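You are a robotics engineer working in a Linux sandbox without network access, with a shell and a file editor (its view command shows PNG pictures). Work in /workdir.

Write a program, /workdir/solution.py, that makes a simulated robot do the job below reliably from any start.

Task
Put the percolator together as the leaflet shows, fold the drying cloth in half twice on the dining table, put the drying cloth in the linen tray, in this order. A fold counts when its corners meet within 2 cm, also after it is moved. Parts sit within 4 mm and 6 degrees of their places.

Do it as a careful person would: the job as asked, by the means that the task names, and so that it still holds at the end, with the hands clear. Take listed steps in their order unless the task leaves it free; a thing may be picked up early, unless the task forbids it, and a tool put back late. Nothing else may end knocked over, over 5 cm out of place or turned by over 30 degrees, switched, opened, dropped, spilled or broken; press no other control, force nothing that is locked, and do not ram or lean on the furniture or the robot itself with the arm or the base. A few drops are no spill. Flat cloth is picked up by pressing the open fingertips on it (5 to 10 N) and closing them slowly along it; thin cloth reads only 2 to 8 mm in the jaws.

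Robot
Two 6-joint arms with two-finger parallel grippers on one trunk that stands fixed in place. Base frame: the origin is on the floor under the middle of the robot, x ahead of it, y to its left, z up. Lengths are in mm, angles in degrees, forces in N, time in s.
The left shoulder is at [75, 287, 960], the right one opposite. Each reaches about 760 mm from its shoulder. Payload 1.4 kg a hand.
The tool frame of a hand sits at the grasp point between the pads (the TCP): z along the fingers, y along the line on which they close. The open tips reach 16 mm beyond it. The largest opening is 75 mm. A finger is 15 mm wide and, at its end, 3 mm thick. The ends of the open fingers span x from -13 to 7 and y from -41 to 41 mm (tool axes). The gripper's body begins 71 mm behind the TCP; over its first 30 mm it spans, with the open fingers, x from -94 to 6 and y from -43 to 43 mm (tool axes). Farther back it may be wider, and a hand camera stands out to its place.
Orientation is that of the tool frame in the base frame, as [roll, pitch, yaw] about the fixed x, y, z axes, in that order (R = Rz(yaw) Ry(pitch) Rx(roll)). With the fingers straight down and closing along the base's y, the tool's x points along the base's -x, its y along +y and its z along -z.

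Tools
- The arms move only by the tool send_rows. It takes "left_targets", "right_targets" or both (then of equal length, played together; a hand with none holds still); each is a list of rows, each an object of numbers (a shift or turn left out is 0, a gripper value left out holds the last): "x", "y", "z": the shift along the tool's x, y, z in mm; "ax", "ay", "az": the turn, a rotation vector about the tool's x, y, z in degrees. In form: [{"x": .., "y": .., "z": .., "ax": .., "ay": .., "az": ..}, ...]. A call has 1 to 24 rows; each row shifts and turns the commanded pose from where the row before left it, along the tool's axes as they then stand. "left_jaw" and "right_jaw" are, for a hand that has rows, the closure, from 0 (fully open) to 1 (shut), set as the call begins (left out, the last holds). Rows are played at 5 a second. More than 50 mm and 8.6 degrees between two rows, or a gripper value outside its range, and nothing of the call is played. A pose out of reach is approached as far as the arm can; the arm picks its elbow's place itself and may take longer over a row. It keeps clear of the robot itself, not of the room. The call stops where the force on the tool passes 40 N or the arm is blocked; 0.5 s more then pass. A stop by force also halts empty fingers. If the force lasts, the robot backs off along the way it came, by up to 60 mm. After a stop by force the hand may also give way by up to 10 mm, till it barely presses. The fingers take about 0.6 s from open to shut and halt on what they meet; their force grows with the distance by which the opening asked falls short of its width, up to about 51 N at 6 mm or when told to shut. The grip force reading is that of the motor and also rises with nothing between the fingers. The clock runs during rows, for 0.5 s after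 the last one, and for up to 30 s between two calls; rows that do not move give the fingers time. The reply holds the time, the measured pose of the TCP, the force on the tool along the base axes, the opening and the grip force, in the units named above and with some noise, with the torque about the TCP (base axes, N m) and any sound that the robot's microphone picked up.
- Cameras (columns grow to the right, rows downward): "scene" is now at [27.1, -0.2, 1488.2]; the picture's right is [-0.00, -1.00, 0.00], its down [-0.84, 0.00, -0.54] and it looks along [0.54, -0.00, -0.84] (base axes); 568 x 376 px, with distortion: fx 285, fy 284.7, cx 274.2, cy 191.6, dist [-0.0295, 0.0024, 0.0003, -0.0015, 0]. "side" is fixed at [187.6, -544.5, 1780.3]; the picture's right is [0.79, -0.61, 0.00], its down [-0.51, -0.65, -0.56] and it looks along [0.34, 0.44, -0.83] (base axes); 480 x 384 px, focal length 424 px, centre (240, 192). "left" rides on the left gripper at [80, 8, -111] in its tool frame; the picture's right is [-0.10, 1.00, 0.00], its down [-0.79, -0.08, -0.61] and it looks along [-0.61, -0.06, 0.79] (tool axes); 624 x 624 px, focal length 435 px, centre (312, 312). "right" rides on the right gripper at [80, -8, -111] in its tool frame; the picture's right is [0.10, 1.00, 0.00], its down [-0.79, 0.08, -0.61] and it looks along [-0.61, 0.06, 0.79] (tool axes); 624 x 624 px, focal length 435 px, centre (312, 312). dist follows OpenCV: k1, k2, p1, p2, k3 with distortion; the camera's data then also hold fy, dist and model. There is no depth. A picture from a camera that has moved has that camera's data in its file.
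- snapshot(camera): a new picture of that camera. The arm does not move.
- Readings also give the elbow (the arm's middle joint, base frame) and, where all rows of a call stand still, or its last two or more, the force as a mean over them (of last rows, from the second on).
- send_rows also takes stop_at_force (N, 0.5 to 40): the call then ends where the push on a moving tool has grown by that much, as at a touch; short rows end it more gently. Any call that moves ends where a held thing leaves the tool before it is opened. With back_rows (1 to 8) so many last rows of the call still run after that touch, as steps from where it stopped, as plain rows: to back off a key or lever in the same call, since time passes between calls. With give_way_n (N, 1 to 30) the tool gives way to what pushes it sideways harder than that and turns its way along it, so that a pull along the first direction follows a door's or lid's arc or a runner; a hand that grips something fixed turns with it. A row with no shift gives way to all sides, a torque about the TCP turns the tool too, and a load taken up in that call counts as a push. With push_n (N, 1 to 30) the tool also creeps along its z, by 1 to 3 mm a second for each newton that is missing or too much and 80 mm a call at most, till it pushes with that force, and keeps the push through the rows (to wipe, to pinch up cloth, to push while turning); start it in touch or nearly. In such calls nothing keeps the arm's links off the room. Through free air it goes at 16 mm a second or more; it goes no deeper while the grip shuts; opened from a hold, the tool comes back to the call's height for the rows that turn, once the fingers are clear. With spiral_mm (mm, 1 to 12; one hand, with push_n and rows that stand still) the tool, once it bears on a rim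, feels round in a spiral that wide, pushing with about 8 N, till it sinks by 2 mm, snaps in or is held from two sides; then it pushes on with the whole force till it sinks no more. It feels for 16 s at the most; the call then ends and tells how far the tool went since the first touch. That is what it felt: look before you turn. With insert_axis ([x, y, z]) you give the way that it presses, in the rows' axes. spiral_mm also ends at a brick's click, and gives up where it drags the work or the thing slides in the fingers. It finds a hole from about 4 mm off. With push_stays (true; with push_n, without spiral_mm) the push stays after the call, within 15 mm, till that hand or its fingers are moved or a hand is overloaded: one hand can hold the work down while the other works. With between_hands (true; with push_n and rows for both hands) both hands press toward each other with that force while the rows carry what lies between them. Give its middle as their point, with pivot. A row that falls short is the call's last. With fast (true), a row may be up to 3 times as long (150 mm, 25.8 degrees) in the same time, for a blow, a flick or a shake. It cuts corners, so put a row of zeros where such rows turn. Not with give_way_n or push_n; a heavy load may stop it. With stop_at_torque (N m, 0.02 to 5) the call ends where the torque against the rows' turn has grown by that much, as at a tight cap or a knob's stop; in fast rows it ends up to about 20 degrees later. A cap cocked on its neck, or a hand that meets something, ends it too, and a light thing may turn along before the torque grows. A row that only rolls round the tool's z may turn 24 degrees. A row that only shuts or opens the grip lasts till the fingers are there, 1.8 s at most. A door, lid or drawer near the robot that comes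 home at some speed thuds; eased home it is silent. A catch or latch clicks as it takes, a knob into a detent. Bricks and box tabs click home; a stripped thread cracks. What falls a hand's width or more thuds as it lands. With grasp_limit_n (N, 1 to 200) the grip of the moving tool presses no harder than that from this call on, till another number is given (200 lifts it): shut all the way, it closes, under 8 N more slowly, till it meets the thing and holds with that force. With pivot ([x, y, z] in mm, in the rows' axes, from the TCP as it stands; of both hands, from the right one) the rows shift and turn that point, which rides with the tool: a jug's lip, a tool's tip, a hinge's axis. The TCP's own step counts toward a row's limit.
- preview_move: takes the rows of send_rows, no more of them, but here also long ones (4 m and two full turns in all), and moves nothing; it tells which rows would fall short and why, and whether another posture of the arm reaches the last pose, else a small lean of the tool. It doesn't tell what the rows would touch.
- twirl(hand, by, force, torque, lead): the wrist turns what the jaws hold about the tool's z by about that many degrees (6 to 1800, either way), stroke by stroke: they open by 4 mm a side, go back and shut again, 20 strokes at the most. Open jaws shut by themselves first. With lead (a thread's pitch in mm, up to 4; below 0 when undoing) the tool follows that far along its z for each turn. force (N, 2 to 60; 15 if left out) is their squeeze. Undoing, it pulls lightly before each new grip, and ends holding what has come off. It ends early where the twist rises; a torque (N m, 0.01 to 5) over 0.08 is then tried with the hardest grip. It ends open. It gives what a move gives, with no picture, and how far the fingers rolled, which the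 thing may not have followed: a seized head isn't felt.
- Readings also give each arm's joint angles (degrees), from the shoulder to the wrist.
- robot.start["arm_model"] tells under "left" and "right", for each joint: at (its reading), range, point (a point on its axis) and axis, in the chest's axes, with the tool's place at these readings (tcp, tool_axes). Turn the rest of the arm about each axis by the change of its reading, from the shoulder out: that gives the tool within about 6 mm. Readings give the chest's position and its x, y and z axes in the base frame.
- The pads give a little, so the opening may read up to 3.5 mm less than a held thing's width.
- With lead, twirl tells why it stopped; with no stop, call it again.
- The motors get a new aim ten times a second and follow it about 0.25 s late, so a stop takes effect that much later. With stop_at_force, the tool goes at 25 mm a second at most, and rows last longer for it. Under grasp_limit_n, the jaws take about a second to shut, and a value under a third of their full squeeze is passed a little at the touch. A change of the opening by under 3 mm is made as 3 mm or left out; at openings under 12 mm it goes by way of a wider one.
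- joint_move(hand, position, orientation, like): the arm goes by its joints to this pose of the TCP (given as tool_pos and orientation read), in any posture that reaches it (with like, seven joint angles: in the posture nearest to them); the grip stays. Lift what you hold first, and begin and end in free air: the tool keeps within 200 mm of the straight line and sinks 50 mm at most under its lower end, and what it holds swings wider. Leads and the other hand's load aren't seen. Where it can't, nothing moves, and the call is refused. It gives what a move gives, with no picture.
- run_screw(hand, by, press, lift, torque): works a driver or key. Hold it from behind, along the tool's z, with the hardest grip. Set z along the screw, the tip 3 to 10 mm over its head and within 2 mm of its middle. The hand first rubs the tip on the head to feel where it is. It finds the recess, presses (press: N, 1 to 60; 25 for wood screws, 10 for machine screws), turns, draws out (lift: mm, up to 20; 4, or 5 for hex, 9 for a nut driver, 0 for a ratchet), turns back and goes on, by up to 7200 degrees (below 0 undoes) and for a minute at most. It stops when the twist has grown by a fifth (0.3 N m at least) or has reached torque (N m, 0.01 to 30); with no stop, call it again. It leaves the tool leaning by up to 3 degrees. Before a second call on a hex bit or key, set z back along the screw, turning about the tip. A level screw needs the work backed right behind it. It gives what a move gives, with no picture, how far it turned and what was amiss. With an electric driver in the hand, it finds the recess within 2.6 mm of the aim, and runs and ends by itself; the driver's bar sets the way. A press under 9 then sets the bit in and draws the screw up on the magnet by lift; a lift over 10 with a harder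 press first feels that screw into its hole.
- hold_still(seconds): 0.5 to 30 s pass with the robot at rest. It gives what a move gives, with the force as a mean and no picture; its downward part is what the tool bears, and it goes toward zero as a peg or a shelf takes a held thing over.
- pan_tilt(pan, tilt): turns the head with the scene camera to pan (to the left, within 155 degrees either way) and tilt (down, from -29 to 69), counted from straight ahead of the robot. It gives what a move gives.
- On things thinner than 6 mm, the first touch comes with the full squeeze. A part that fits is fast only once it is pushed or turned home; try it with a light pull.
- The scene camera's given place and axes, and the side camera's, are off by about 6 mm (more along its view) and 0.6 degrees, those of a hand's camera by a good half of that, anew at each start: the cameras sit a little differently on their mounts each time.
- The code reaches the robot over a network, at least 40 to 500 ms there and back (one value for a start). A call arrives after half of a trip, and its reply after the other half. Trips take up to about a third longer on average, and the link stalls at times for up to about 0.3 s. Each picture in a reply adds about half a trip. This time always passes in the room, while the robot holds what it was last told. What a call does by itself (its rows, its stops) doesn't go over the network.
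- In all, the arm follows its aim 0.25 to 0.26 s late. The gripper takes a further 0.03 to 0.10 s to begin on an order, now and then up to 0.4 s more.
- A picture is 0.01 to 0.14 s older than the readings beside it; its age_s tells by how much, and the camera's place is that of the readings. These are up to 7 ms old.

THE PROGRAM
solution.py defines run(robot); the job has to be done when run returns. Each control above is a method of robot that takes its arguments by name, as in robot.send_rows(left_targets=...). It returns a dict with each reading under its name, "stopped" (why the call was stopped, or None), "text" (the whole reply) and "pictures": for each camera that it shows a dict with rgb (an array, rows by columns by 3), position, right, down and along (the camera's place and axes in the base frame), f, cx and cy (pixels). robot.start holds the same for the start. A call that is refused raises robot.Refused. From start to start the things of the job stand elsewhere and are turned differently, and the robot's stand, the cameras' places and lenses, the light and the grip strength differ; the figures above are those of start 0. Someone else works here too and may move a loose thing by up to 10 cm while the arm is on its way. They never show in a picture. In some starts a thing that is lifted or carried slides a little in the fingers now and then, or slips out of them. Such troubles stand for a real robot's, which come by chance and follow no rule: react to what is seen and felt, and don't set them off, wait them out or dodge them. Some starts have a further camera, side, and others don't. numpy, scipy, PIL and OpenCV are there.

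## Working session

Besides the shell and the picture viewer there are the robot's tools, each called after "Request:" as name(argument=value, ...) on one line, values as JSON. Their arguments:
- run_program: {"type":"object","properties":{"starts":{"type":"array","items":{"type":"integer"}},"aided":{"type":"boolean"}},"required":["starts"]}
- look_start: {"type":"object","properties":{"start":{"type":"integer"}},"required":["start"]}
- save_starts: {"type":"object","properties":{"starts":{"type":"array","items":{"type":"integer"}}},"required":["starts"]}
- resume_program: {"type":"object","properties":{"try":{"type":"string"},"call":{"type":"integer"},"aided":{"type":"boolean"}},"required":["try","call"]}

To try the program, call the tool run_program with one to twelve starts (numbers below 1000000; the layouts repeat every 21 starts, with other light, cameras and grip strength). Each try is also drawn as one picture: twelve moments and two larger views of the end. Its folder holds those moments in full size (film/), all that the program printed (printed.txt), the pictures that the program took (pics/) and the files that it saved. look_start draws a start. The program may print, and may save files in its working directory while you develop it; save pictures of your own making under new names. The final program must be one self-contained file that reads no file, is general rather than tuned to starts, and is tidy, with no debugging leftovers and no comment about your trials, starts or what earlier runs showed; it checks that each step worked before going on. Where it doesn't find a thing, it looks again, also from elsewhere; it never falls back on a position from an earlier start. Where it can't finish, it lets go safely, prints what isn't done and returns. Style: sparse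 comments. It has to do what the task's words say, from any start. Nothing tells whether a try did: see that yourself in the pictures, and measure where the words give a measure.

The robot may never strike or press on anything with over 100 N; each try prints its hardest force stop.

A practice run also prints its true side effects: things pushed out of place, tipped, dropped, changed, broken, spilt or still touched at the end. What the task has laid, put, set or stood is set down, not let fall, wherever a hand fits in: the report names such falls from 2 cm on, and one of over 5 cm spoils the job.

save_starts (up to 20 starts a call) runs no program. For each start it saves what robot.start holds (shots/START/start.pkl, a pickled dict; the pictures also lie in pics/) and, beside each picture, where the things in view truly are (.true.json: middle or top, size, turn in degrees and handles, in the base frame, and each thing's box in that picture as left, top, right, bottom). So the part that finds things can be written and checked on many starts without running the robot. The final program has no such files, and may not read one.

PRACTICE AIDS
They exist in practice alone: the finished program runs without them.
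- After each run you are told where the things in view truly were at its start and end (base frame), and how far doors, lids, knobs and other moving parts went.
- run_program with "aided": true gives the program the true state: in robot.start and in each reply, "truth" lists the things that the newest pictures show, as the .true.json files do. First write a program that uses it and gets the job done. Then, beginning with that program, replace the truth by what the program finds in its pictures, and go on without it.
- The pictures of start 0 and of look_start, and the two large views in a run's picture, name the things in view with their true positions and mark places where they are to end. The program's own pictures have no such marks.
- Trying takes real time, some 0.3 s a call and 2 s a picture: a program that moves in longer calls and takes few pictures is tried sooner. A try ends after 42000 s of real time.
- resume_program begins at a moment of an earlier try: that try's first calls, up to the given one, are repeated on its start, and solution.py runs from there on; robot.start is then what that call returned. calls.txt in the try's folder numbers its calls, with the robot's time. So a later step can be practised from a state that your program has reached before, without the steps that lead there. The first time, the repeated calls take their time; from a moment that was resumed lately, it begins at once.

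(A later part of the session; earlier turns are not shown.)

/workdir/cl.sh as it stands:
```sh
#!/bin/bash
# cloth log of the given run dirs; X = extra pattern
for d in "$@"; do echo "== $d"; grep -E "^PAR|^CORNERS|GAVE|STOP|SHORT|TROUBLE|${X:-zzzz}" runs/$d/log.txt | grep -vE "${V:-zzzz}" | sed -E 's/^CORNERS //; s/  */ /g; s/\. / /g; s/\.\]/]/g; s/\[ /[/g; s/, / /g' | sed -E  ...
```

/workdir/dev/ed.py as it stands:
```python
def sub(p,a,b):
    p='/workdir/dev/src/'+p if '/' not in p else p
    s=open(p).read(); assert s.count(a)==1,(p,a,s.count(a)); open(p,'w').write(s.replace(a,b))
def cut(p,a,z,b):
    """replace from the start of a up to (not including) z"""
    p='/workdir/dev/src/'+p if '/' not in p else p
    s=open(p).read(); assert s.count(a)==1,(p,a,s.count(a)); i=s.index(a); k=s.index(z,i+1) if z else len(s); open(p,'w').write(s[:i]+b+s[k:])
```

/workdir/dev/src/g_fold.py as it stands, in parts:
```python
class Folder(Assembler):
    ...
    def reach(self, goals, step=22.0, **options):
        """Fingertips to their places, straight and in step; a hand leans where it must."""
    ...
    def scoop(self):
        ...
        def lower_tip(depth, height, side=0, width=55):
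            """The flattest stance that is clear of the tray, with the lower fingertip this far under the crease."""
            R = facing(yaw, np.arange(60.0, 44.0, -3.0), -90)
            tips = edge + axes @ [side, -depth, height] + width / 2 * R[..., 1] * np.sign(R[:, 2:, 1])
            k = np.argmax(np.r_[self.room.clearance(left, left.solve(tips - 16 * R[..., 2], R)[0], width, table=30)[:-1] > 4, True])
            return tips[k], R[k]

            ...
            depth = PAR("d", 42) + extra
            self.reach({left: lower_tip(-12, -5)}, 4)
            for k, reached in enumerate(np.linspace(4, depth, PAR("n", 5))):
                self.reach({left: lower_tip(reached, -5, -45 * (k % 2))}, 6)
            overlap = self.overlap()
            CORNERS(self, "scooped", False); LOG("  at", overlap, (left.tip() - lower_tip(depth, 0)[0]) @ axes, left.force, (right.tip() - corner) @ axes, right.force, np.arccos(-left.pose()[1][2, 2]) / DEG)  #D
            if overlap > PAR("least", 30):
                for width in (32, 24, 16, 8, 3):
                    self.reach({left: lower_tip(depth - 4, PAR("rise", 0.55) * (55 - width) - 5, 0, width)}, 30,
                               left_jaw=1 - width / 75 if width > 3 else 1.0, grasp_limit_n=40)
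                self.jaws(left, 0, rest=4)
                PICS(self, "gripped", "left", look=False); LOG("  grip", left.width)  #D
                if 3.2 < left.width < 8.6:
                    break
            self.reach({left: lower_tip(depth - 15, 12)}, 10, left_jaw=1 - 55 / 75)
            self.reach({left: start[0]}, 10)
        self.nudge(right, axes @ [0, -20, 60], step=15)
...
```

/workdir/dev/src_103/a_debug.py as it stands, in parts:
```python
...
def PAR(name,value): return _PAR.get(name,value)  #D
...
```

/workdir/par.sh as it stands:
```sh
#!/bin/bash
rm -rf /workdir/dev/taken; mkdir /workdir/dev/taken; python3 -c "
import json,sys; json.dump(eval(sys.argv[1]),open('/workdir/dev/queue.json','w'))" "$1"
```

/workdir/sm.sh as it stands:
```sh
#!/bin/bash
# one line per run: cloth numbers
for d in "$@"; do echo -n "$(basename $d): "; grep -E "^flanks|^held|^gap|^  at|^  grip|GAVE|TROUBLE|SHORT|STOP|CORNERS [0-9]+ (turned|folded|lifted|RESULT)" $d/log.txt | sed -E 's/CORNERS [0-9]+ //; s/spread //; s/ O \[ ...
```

View /workdir/pics/m.png

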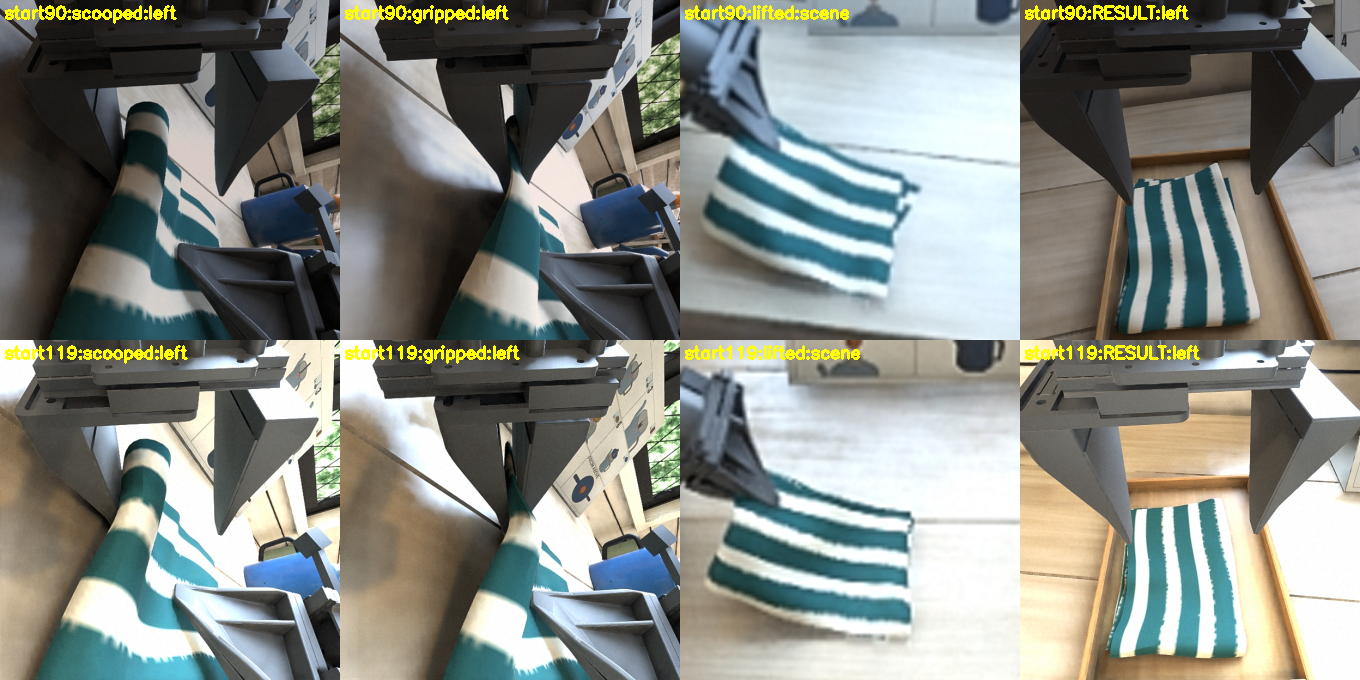

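```bash
cd /workdir && sed -n '/CORNERS.*to -40/,/RESULT/p' runs/106_start90/log.txt | cut -c1-170 | head -14; for r in runs/106_*; do echo "$r $(grep '  down' $r/log.txt | sed -E 's/  down //; s/\] \[[^]]*\]/]/; s/\.[0-9]+//g; s/  */ /g' | tr '\n' ' ')"; done
```

```text
CORNERS 321 to -40 54 spread 21 O [679. 339.  14.] rel [[2, -15, 6], [1, -2, 2], [1, 6, 2]] 43 [0, 8, 0] L [565. 424.  43.] 3.8 R [ 194. -526.  213.] 0.0
   t 503.4 l [523.9 445.5 790.2] [ 4.3 -0.8  3.9] [0.4 0.7 0.6] 3.8
   t 504.9 l [524.1 447.6 790.7] [12.8  0.9 14.1] [0.3 0.3 2.5] 4.1
  down [-37.84  56.32  27.41] [0.3 0.3 2.5] 4.1
   t 506.3 l [512.3 450.  782. ] [3.6 2.8 4.6] [1.  0.7 1.6] 12.2
  down [-54.37  57.24  16.57] [1.  0.7 1.6] 12.2
   t 507.7 l [508.2 449.1 779.4] [1.4 1.4 3.5] [-1.  -0.9  1.4] 22.1
  down [-61.41  55.64  13.43] [-1.  -0.9  1.4] 22.1
   t 508.8 l [503.5 449.1 779. ] [1.7 0.9 3.1] [-0.8 -0.3  0. ] 34.3
  down [-67.15  55.03  12.99] [-0.8 -0.3  0. ] 34.3
   t 510.0 l [499.6 450.9 778.2] [3.7 2.1 2.4] [3.2 2.3 0.6] 46.3
  down [-71.23  56.53  12.24] [3.2 2.3 0.6] 46.3
   t 511.2 l [495.2 450.5 777.9] [5.2 0.9 2. ] [1.  0.3 0.8] 58.3
  down [-75.57  55.6   11.89] [1.  0.3 0.8] 58.3
runs/106_start102 [-38 55 25] 3 [-55 54 14] 11 [-61 53 13] 21 [-67 53 11] 34 [-69 53 11 ] 46 [-76 53 11] 58 
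runs/106_start103 [-41 55 21] 3 [-56 54 14] 12 [-62 53 12] 21 [-68 53 11] 33 [-71 53 10 ] 46 [-77 53 10] 58 
runs/106_start114 [-39 55 25 ] 4 [-56 54 15] 11 [-62 54 12] 22 [-67 54 12] 33 [-70 54 11] 46 [-75 53 11] 58 
runs/106_start115 [-42 56 22] 5 [-53 55 18] 10 [-60 54 14] 21 [-65 54 14] 33 [-69. 56 13] 45 [-74 55 13] 57 
runs/106_start118 [-42 54 20. ] 4 [-56 53 14] 11 [-60 53 12. ] 21 [-66 53 11] 33 [-70 53 10] 45 [-76 53. 9] 58 
runs/106_start119 [-44 54 17] 3 [-56 55 12] 11 [-62 56. 9] 21 [-66 54 10] 33 [-70 54 9] 45 [-75 54 9] 57 
runs/106_start121 [-37 56 24. ] 3 [-53 55 14] 11 [-59 55 11] 22 [-67 54 11 ] 33 [-70 55 10 ] 46 [-75 55 10] 58 
runs/106_start90 [-37 56 27] 4 [-54 57 16] 12 [-61 55 13] 22 [-67 55 12] 34 [-71 56 12] 46 [-75 55 11] 58 
```

```bash
cd /workdir && cat dev/x36.py dev/build.py; grep KEEP runs/106_start90/log.txt runs/106_start115/log.txt runs/106_start119/log.txt | grep folded; head -3 runs/106_start90/calls.txt; sed -n '286,289p' runs/106_start90/calls.txt | cut -c1-150
```

```text
def checkpoint(robot,cls):
    import glob,re
    for f in sorted(glob.glob('/workdir/runs/*/k*.pkl'))[::-1]:
        if int(f.split('/')[3][:3])<95: break
        try: j=AGAIN(cls,robot,f)
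        except Exception: continue
        if max(norm(a.p-robot.start[a.side+'_tool_pos']) for a in j.arms.values())<0.6:
            LOG('FROM',f); NEXTPAR(robot,re.search(r'start(\d+)',f)[1]); return j,f.split('_')[-1][:-4]
    raise Exception('no checkpoint')
def run(robot):
    j,name=checkpoint(robot,Job)
    try:
        if name in STEPS: j.assemble()
        if name in STEPS or name in('assembled','flat'): j.fold()
        if name=='scooped': j.carry()
        else: j.stow()
    except Trouble as e: print('GAVE UP',e); LOG('GAVE UP',e)
import glob,sys,re
fs=sorted(glob.glob('/workdir/dev/src/[a-y]_*.py')); final='final' in sys.argv
s=''.join(open(f).read() for f in fs)+''.join(open(f).read() for f in sys.argv[1:] if f!='final')
if final: s=''.join(l for l in s.splitlines(True) if not l.rstrip().endswith('#D'))
compile(s,'solution.py','exec'); open('/workdir/solution.py','w').write(s); print(len(s.splitlines()),'lines')
runs/106_start90/log.txt:KEEP folded call 286
runs/106_start115/log.txt:KEEP folded call 284
runs/106_start119/log.txt:KEEP folded call 301
1 3.8 s send_rows
2 5.5 s send_rows
3 5.8 s snapshot
286 439.8 s send_rows
287 440.0 s snapshot
288 441.7 s send_rows
289 446.3 s send_rows
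```

```bash
cd /workdir/dev && cat > e107.py <<'EOF'
from ed import *
f='g_fold.py'
sub(f,'lower_tip(depth - 4, PAR("rise", 0.55)','lower_tip(depth - 4 + PAR("creep", 0) * (55 - width), PAR("rise", 0.55)')
EOF
python3 e107.py && python3 build.py x36.py && cd .. && ./par.sh "{'*':[{'creep':0.15},{},{'creep':0.15,'rise':0.45},{'creep':0.25}]}"
```

```text
2021 lines
```

Request:
resume_program(try="106_start90", call=286, aided=true)

```text
start 90: the program ran to its end; ended at 518 s after 45 calls; force stops 0; side effects: none; picture: runs/107_start90/film.png
truly, at the start (base frame, mm): coffee pot middle [487.0, -236.0, 807.0], turned 3.0 degrees; pump stem middle [512.0, -406.0, 815.0], turned 93.0 degrees; copper spring middle [496.0, -329.0, 760.0], turned 169.0 degrees; coffee filter cup middle [375.0, -390.0, 770.0], turned 106.0 degrees; spreader plate middle [342.0, -212.0, 757.0], turned 168.0 degrees; coffee pot lid middle [645.0, -381.0, 773.0], turned 155.0 degrees; amber knob middle [322.0, -305.0, 765.0], turned 36.0 degrees; drying cloth middle [475.0, 41.0, 751.0], its own corners [[326.0, -164.0, 751.0], [608.0, -166.0, 751.0], [617.0, 237.0, 751.0], [335.0, 239.0, 751.0]], 100% lying open; dining table top [571.0, 30.0, 750.0], turned -90.0 degrees; linen tray top [556.0, 380.0, 757.0], turned -96.0 degrees
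truly, at the end (base frame, mm): coffee pot middle [487.0, -236.0, 807.0], turned 3.0 degrees; pump stem middle [489.0, -236.0, 819.0], turned 115.0 degrees; copper spring middle [490.0, -236.0, 815.0], turned 178.0 degrees; coffee filter cup middle [489.0, -236.0, 845.0], turned 131.0 degrees; spreader plate middle [490.0, -236.0, 872.0], turned 128.0 degrees; coffee pot lid middle [488.0, -235.0, 881.0], turned 172.0 degrees; amber knob middle [489.0, -235.0, 910.0], turned 55.0 degrees; drying cloth middle [554.0, 403.0, 763.0], its own corners [[665.0, 449.0, 758.0], [651.0, 457.0, 760.0], [653.0, 457.0, 761.0], [646.0, 465.0, 762.0]], 26% lying open; dining table top [571.0, 30.0, 750.0], turned -90.0 degrees; linen tray top [556.0, 380.0, 757.0], turned -96.0 degrees; linen tray middle [556.0, 380.0, 765.0], turned -96.0 degrees
```

```bash
cd /workdir && ./cl.sh 107_start90; sed -n '/^  at/,/lifted/p' runs/107_start90/log.txt | grep "  t\|^  at" | cut -c1-150 | head -7; grep -E "^length|^flap|^pack" runs/106_*/log.txt | cut -c6-120
```

```text
== 107_start90
PAR 90 {'creep': 0.15}
287 folded spread 14 O [446 -7 3] rel [[-6 -13 -2] [-2 -1 0] [1 -1 2]] 43 [3 0 2]
301 scooped spread 14 O [446 -7 3] rel [[-6 -13 -2] [-2 -1 0] [0 -1 2]] 43 [2 0 2]
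STOP stopped in row 2 (left hand): the held thing left the tool; the commanded pose is now the measured one
308 gripped spread 16 O [446 -7 3] rel [[-7 -13 -2] [-2 -1 0] [1 0 2]] 43 [3 1 2]
313 lifted spread 20 O [456 14 3] rel [[-6 -14 -2] [-2 -2 1] [3 3 2]] 43 [5 5 1]
315 to 25 -50 spread 21 O [595 197 2] rel [[-2 -15 -1] [-1 -2 1] [1 5 3]] 43 [2 7 2]
317 to 20 0 spread 22 O [656 232 5] rel [[-1 -15 -4] [-2 -2 0] [1 4 7]] 43 [3 6 7]
319 to -5 38 spread 18 O [673 282 16] rel [[2 -12 10] [0 -2 3] [1 4 2]] 43 [1 6 -1]
321 to -40 54 spread 20 O [676 341 10] rel [[5 -15 -2] [1 -2 1] [1 4 2]] 43 [0 6 1]
331 RESULT spread 25 O [654 455 10] rel [[14 -8 -2] [2 0 1] [-5 8 2]] 43 [-7 8 1]
  at 44.5 [-7.86  2.24  2.71] [-3.8  1.9  4.3] [-61.36  87.5    3.02] [-0.9 -1.9  6.7] 60.31
   t 471.4 l [433.  147.1 781.8] [-3.1 -0.6  2.3] [0.  0.  0.9] 32.6
   t 472.6 l [435.  147.2 781.3] [-1.3 -1.2  0.8] [ 0.3  0.3 -0.2] 21.6
   t 473.8 l [435.1 148.5 782.2] [-1.2 -0.7  0.8] [-1.1 -0.2  0.2] 14.4
   t 476.0 l [434.4 149.7 781. ] [0. 0. 0.] [-0.2  0.3 -0.2] 8.6
   t 477.2 l [435.5 149.  783. ] [-1.1 -1.5  0.1] [-1.1  0.  -0.3] 3.8
   t 478.7 l [435.6 149.8 783. ] [-1.  -0.7  0.1] [-1.1 -0.2  1.3] 3.8
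106_start102/log.txt:flap [439.56 -94.77 750.  ] -4.0 0.87
106_start102/log.txt:pack shift [ 0.74 -1.78  0.  ]
106_start102/log.txt:flap [448.44 -83.82 750.  ] 0.1 0.93
106_start102/log.txt:length -7.39 181.97 [-127.5    -4.22] 89.14
106_start103/log.txt:flap [ 482.78 -109.02  750.  ] -6.0 0.87
106_start103/log.txt:pack shift [-1.3  -6.27  0.  ]
106_start103/log.txt:flap [ 488.92 -105.63  750.  ] -4.88 0.93
106_start103/log.txt:length -4.6 184.51 [-128.78   -3.44] 84.75
106_start114/log.txt:flap [432.07  -2.53 750.  ] -8.0 0.88
106_start114/log.txt:pack shift [-1.45 -5.14  0.  ]
106_start114/log.txt:flap [435.35  -7.27 750.  ] -8.08 0.91
106_start114/log.txt:length -3.95 186.08 [-128.24   -2.89] 82.12
106_start115/log.txt:flap [437.03  61.06 750.  ] -2.0 0.88
106_start115/log.txt:pack shift [-2.86 -5.08  0.  ]
106_start115/log.txt:flap [437.14  56.54 750.  ] -4.79 0.94
106_start115/log.txt:length -2.94 186.53 [-127.09   -3.42] 85.77
106_start118/log.txt:flap [ 450.72 -148.67  750.  ] 2.0 0.87
106_start118/log.txt:pack shift [27.59  0.53  0.  ]
106_start118/log.txt:flap [ 469.27 -146.87  750.  ] -2.57 0.68
106_start118/log.txt:length -17.72 175.52 [-145.68   -4.23] 87.6
106_start119/log.txt:flap [435.14 -42.9  750.  ] -6.0 0.88
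106_start119/log.txt:pack shift [-3.75 -2.48  0.  ]
106_start119/log.txt:flap [436.3  -42.05 750.  ] -4.06 0.89
106_start119/log.txt:length -5.14 185.17 [-128.76   -3.91] 84.76
106_start121/log.txt:flap [459.03 -63.47 750.  ] -4.0 0.88
106_start121/log.txt:pack shift [0.82 1.66 0.  ]
106_start121/log.txt:flap [464.12 -58.8  750.  ] -3.07 0.93
106_start121/log.txt:length -6.33 184.5 [-128.92   -4.18] 86.32
106_start90/log.txt:flap [448.06  -3.87 750.  ] -8.0 0.79
106_start90/log.txt:pack shift [-3.32 -1.54  0.  ]
106_start90/log.txt:flap [450.14  -3.07 750.  ] -8.28 0.93
106_start90/log.txt:length -9.66 182.49 [-128.76   -3.75] 81.97
```

```bash
cd /workdir && ./par.sh "{'*':[{'creep':0.25},{'creep':0.15,'rise':0.4},{'creep':0.15,'d':50}]}"
```

```text
(no output)
```

Request:
resume_program(try="106_start90", call=286, aided=true)

```text
start 90: the program ran to its end; ended at 519 s after 45 calls; force stops 0; side effects: none; picture: runs/108_start90/film.png
truly, at the start (base frame, mm): coffee pot middle [487.0, -236.0, 807.0], turned 3.0 degrees; pump stem middle [512.0, -406.0, 815.0], turned 93.0 degrees; copper spring middle [496.0, -329.0, 760.0], turned 169.0 degrees; coffee filter cup middle [375.0, -390.0, 770.0], turned 106.0 degrees; spreader plate middle [342.0, -212.0, 757.0], turned 168.0 degrees; coffee pot lid middle [645.0, -381.0, 773.0], turned 155.0 degrees; amber knob middle [322.0, -305.0, 765.0], turned 36.0 degrees; drying cloth middle [475.0, 41.0, 751.0], its own corners [[326.0, -164.0, 751.0], [608.0, -166.0, 751.0], [617.0, 237.0, 751.0], [335.0, 239.0, 751.0]], 100% lying open; dining table top [571.0, 30.0, 750.0], turned -90.0 degrees; linen tray top [556.0, 380.0, 757.0], turned -96.0 degrees
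truly, at the end (base frame, mm): coffee pot middle [487.0, -236.0, 807.0], turned 3.0 degrees; coffee pot lid middle [488.0, -235.0, 881.0], turned 172.0 degrees; amber knob middle [489.0, -235.0, 910.0], turned 55.0 degrees; drying cloth middle [554.0, 402.0, 762.0], its own corners [[667.0, 446.0, 758.0], [652.0, 454.0, 760.0], [651.0, 455.0, 761.0], [651.0, 458.0, 763.0]], 27% lying open; dining table top [571.0, 30.0, 750.0], turned -90.0 degrees; linen tray top [556.0, 380.0, 757.0], turned -96.0 degrees; linen tray middle [556.0, 380.0, 765.0], turned -96.0 degrees
```

Request:
resume_program(try="106_start90", call=286, aided=true)

```text
start 90: the program ran to its end; ended at 520 s after 45 calls; force stops 0; side effects: none; picture: runs/109_start90/film.png
truly, at the start (base frame, mm): coffee pot middle [487.0, -236.0, 807.0], turned 3.0 degrees; pump stem middle [512.0, -406.0, 815.0], turned 93.0 degrees; copper spring middle [496.0, -329.0, 760.0], turned 169.0 degrees; coffee filter cup middle [375.0, -390.0, 770.0], turned 106.0 degrees; spreader plate middle [342.0, -212.0, 757.0], turned 168.0 degrees; coffee pot lid middle [645.0, -381.0, 773.0], turned 155.0 degrees; amber knob middle [322.0, -305.0, 765.0], turned 36.0 degrees; drying cloth middle [475.0, 41.0, 751.0], its own corners [[326.0, -164.0, 751.0], [608.0, -166.0, 751.0], [617.0, 237.0, 751.0], [335.0, 239.0, 751.0]], 100% lying open; dining table top [571.0, 30.0, 750.0], turned -90.0 degrees; linen tray top [556.0, 380.0, 757.0], turned -96.0 degrees
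truly, at the end (base frame, mm): coffee pot middle [487.0, -236.0, 807.0], turned 3.0 degrees; coffee pot lid middle [488.0, -235.0, 881.0], turned 172.0 degrees; amber knob middle [489.0, -235.0, 910.0], turned 55.0 degrees; drying cloth middle [557.0, 404.0, 762.0], its own corners [[669.0, 449.0, 758.0], [655.0, 456.0, 760.0], [657.0, 455.0, 761.0], [651.0, 464.0, 762.0]], 26% lying open; dining table top [571.0, 30.0, 750.0], turned -90.0 degrees; linen tray top [556.0, 380.0, 757.0], turned -96.0 degrees; linen tray middle [556.0, 380.0, 765.0], turned -96.0 degrees
```

Request:
resume_program(try="106_start90", call=286, aided=true)

```text
start 90: the program ran to its end; ended at 518 s after 45 calls; force stops 0; side effects: none; picture: runs/110_start90/film.png
truly, at the start (base frame, mm): coffee pot middle [487.0, -236.0, 807.0], turned 3.0 degrees; pump stem middle [512.0, -406.0, 815.0], turned 93.0 degrees; copper spring middle [496.0, -329.0, 760.0], turned 169.0 degrees; coffee filter cup middle [375.0, -390.0, 770.0], turned 106.0 degrees; spreader plate middle [342.0, -212.0, 757.0], turned 168.0 degrees; coffee pot lid middle [645.0, -381.0, 773.0], turned 155.0 degrees; amber knob middle [322.0, -305.0, 765.0], turned 36.0 degrees; drying cloth middle [475.0, 41.0, 751.0], its own corners [[326.0, -164.0, 751.0], [608.0, -166.0, 751.0], [617.0, 237.0, 751.0], [335.0, 239.0, 751.0]], 100% lying open; dining table top [571.0, 30.0, 750.0], turned -90.0 degrees; linen tray top [556.0, 380.0, 757.0], turned -96.0 degrees
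truly, at the end (base frame, mm): coffee pot middle [487.0, -236.0, 807.0], turned 3.0 degrees; coffee pot lid middle [488.0, -235.0, 881.0], turned 172.0 degrees; amber knob middle [489.0, -235.0, 910.0], turned 55.0 degrees; drying cloth middle [554.0, 402.0, 762.0], its own corners [[665.0, 450.0, 758.0], [651.0, 457.0, 760.0], [648.0, 459.0, 761.0], [648.0, 461.0, 762.0]], 26% lying open; dining table top [571.0, 30.0, 750.0], turned -90.0 degrees; linen tray top [556.0, 380.0, 757.0], turned -96.0 degrees; linen tray middle [556.0, 380.0, 765.0], turned -96.0 degrees
```

```bash
cd /workdir && X="^  at|^  grip" V="to 20|to -5|scooped" W=110 ./cl.sh 108_start90 109_start90 110_start90
```

```text
== 108_start90
PAR 90 {'creep': 0.25}
287 folded spread 14 O [446 -7 3] rel [[-6 -13 -2] [-2 -1 0] [1 -1 2]] 43 [3 0 2]
 at 46.0 [-10.13 2.56 3.13] [-2.8 2.2 3.2] [-61.71 87.27 3.15] [-1.2 -1.4 6.7] 60.29
308 gripped spread 14 O [446 -7 3] rel [[-6 -13 -2] [-2 -1 0] [0 -1 2]] 43 [2 0 2]
 grip 3.8
313 lifted spread 19 O [451 9 3] rel [[-7 -14 -2] [-1 -1 1] [2 2 2]] 43 [3 3 1]
315 to 25 -50 spread 20 O [594 194 3] rel [[-4 -16 -2] [-2 -1 2] [-1 3 5]] 43 [1 4 3]
321 to -40 54 spread 22 O [674 341 9] rel [[6 -17 -1] [-1 1 2] [-1 3 3]] 43 [0 2 1]
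331 RESULT spread 21 O [655 452 10] rel [[15 -8 -2] [-1 1 1] [-1 4 3]] 43 [0 3 2]
== 109_start90
PAR 90 {'creep': 0.15 'rise': 0.4}
287 folded spread 14 O [446 -7 3] rel [[-6 -13 -2] [-2 -1 0] [1 -1 2]] 43 [3 0 2]
 at 48.0 [-9.79 0.68 2.94] [-1.8 1.8 3 ] [-61.73 87.49 3.03] [-0.9 -2.1 6.6] 60.47
STOP stopped in row 2 (left hand): the held thing left the tool; the commanded pose is now the measured one
308 gripped spread 16 O [445 -7 3] rel [[-6 -13 -2] [-2 -1 0] [2 0 2]] 43 [4 1 2]
 grip 3.8
313 lifted spread 19 O [456 15 3] rel [[-6 -13 -2] [-2 -1 0] [3 3 2]] 43 [5 4 2]
315 to 25 -50 spread 21 O [592 196 2] rel [[-3 -14 -1] [-2 -1 1] [0 6 3]] 43 [2 7 2]
321 to -40 54 spread 20 O [676 344 10] rel [[6 -15 -2] [1 -2 1] [1 4 2]] 43 [0 6 1]
331 RESULT spread 24 O [658 454 10] rel [[14 -7 -2] [2 -1 1] [-4 8 2]] 43 [-6 9 1]
== 110_start90
PAR 90 {'creep': 0.15 'd': 50}
287 folded spread 14 O [446 -7 3] rel [[-6 -13 -2] [-2 -1 0] [1 -1 2]] 43 [3 0 2]
 at 49.5 [-8.12 3.09 3 ] [-1.7 3.2 3.2] [-62.36 86.87 3.16] [-0.6 -0.4 7.2] 60.09
STOP stopped in row 2 (left hand): the held thing left the tool; the commanded pose is now the measured one
308 gripped spread 15 O [446 -8 3] rel [[-7 -13 -2] [-3 -1 0] [0 0 2]] 43 [3 1 2]
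 grip 4.1
313 lifted spread 21 O [456 9 3] rel [[-7 -13 -2] [0 2 1] [3 5 2]] 43 [3 3 1]
315 to 25 -50 spread 24 O [600 206 3] rel [[-2 -15 -2] [-1 3 4] [-1 7 8]] 43 [0 4 4]
321 to -40 54 spread 21 O [676 349 10] rel [[6 -15 -2] [-2 2 1] [-1 4 3]] 43 [1 2 2]
331 RESULT spread 21 O [654 455 10] rel [[14 -7 -2] [-3 2 1] [-3 4 2]] 43 [0 2 1]
```

```bash
cd /workdir && cat ev.sh; grep -B9 -A6 "TROUBLE" runs/106_start103/log.txt | grep -v "   t " | cut -c1-170 | head -50;  grep -B9 -A8 "TROUBLE" runs/106_start119/log.txt | grep -v "   t " | cut -c1-170
```

```text
#!/bin/bash
# events of the given run dirs
for d in "$@"; do echo "== $d"; grep -E "TROUBLE|SLID|DOUBT|STOP|SHORT|RESYNC|GAVE|SEATED|staged|^try|${X:-zzzz}" runs/$d/log.txt | grep -v "^try 0 0" | cut -c1-${W:-130} | uniq -c | sed 's/^ *1 //' ; done
route 0 0 18.0 [20. 20.]
  v55 right stem:0.82
   off [-2.07 -1.47] 156.66 tilt [-0.1   0.27] F -0.6 hand [ 5.67 -0.17  0.69] [-0.07  0.01]
POT LOST
route 0 0 19.1 [20. 20.]
    candidate pot [ 582. -388.] 0.55 0.2
  v57 right lid:0.80 spring:0.90 pot:0.85
TROUBLE the pot is not where it was
route 0 0 31.5 [20. 20.]
    candidate pot [ 586. -392.] 0.55 0.21
  v60 right lid:0.79 spring:0.97 pot:0.85
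route 0 3 3.5 [20. 20.]
--
KEEP cup call 138
plan 15.0 0.0 1.25
route 0 0 3.5 [20. 20.]
DOUBT cup 0.08
    candidate cup [ 370. -524.] 0.56 0.96
found cup right [ 376.97 -525.4   750.  ]
  v141 right lid:0.96 cup:1.00 knob:0.74
TROUBLE the cup is not where it was
KEEP cup call 143
plan 15.0 0.0 1.25
route 0 0 9.8 [20. 20.]
  cloth right 1.0 0.0 [403.94  -5.69] -4.13
  v226 right cloth:1.00
  cloth left 1.0 0.0 [404.15  -6.3 ] -4.16
  v228 left cloth:1.00
  cloth right 1.0 0.03 [404.12  -5.76] -4.09
  v229 right cloth:1.00
TROUBLE the cloth is not where it was
route 0 0 24.8 [20. 20.]
route 2 0 7.0 [20. 20.]
```

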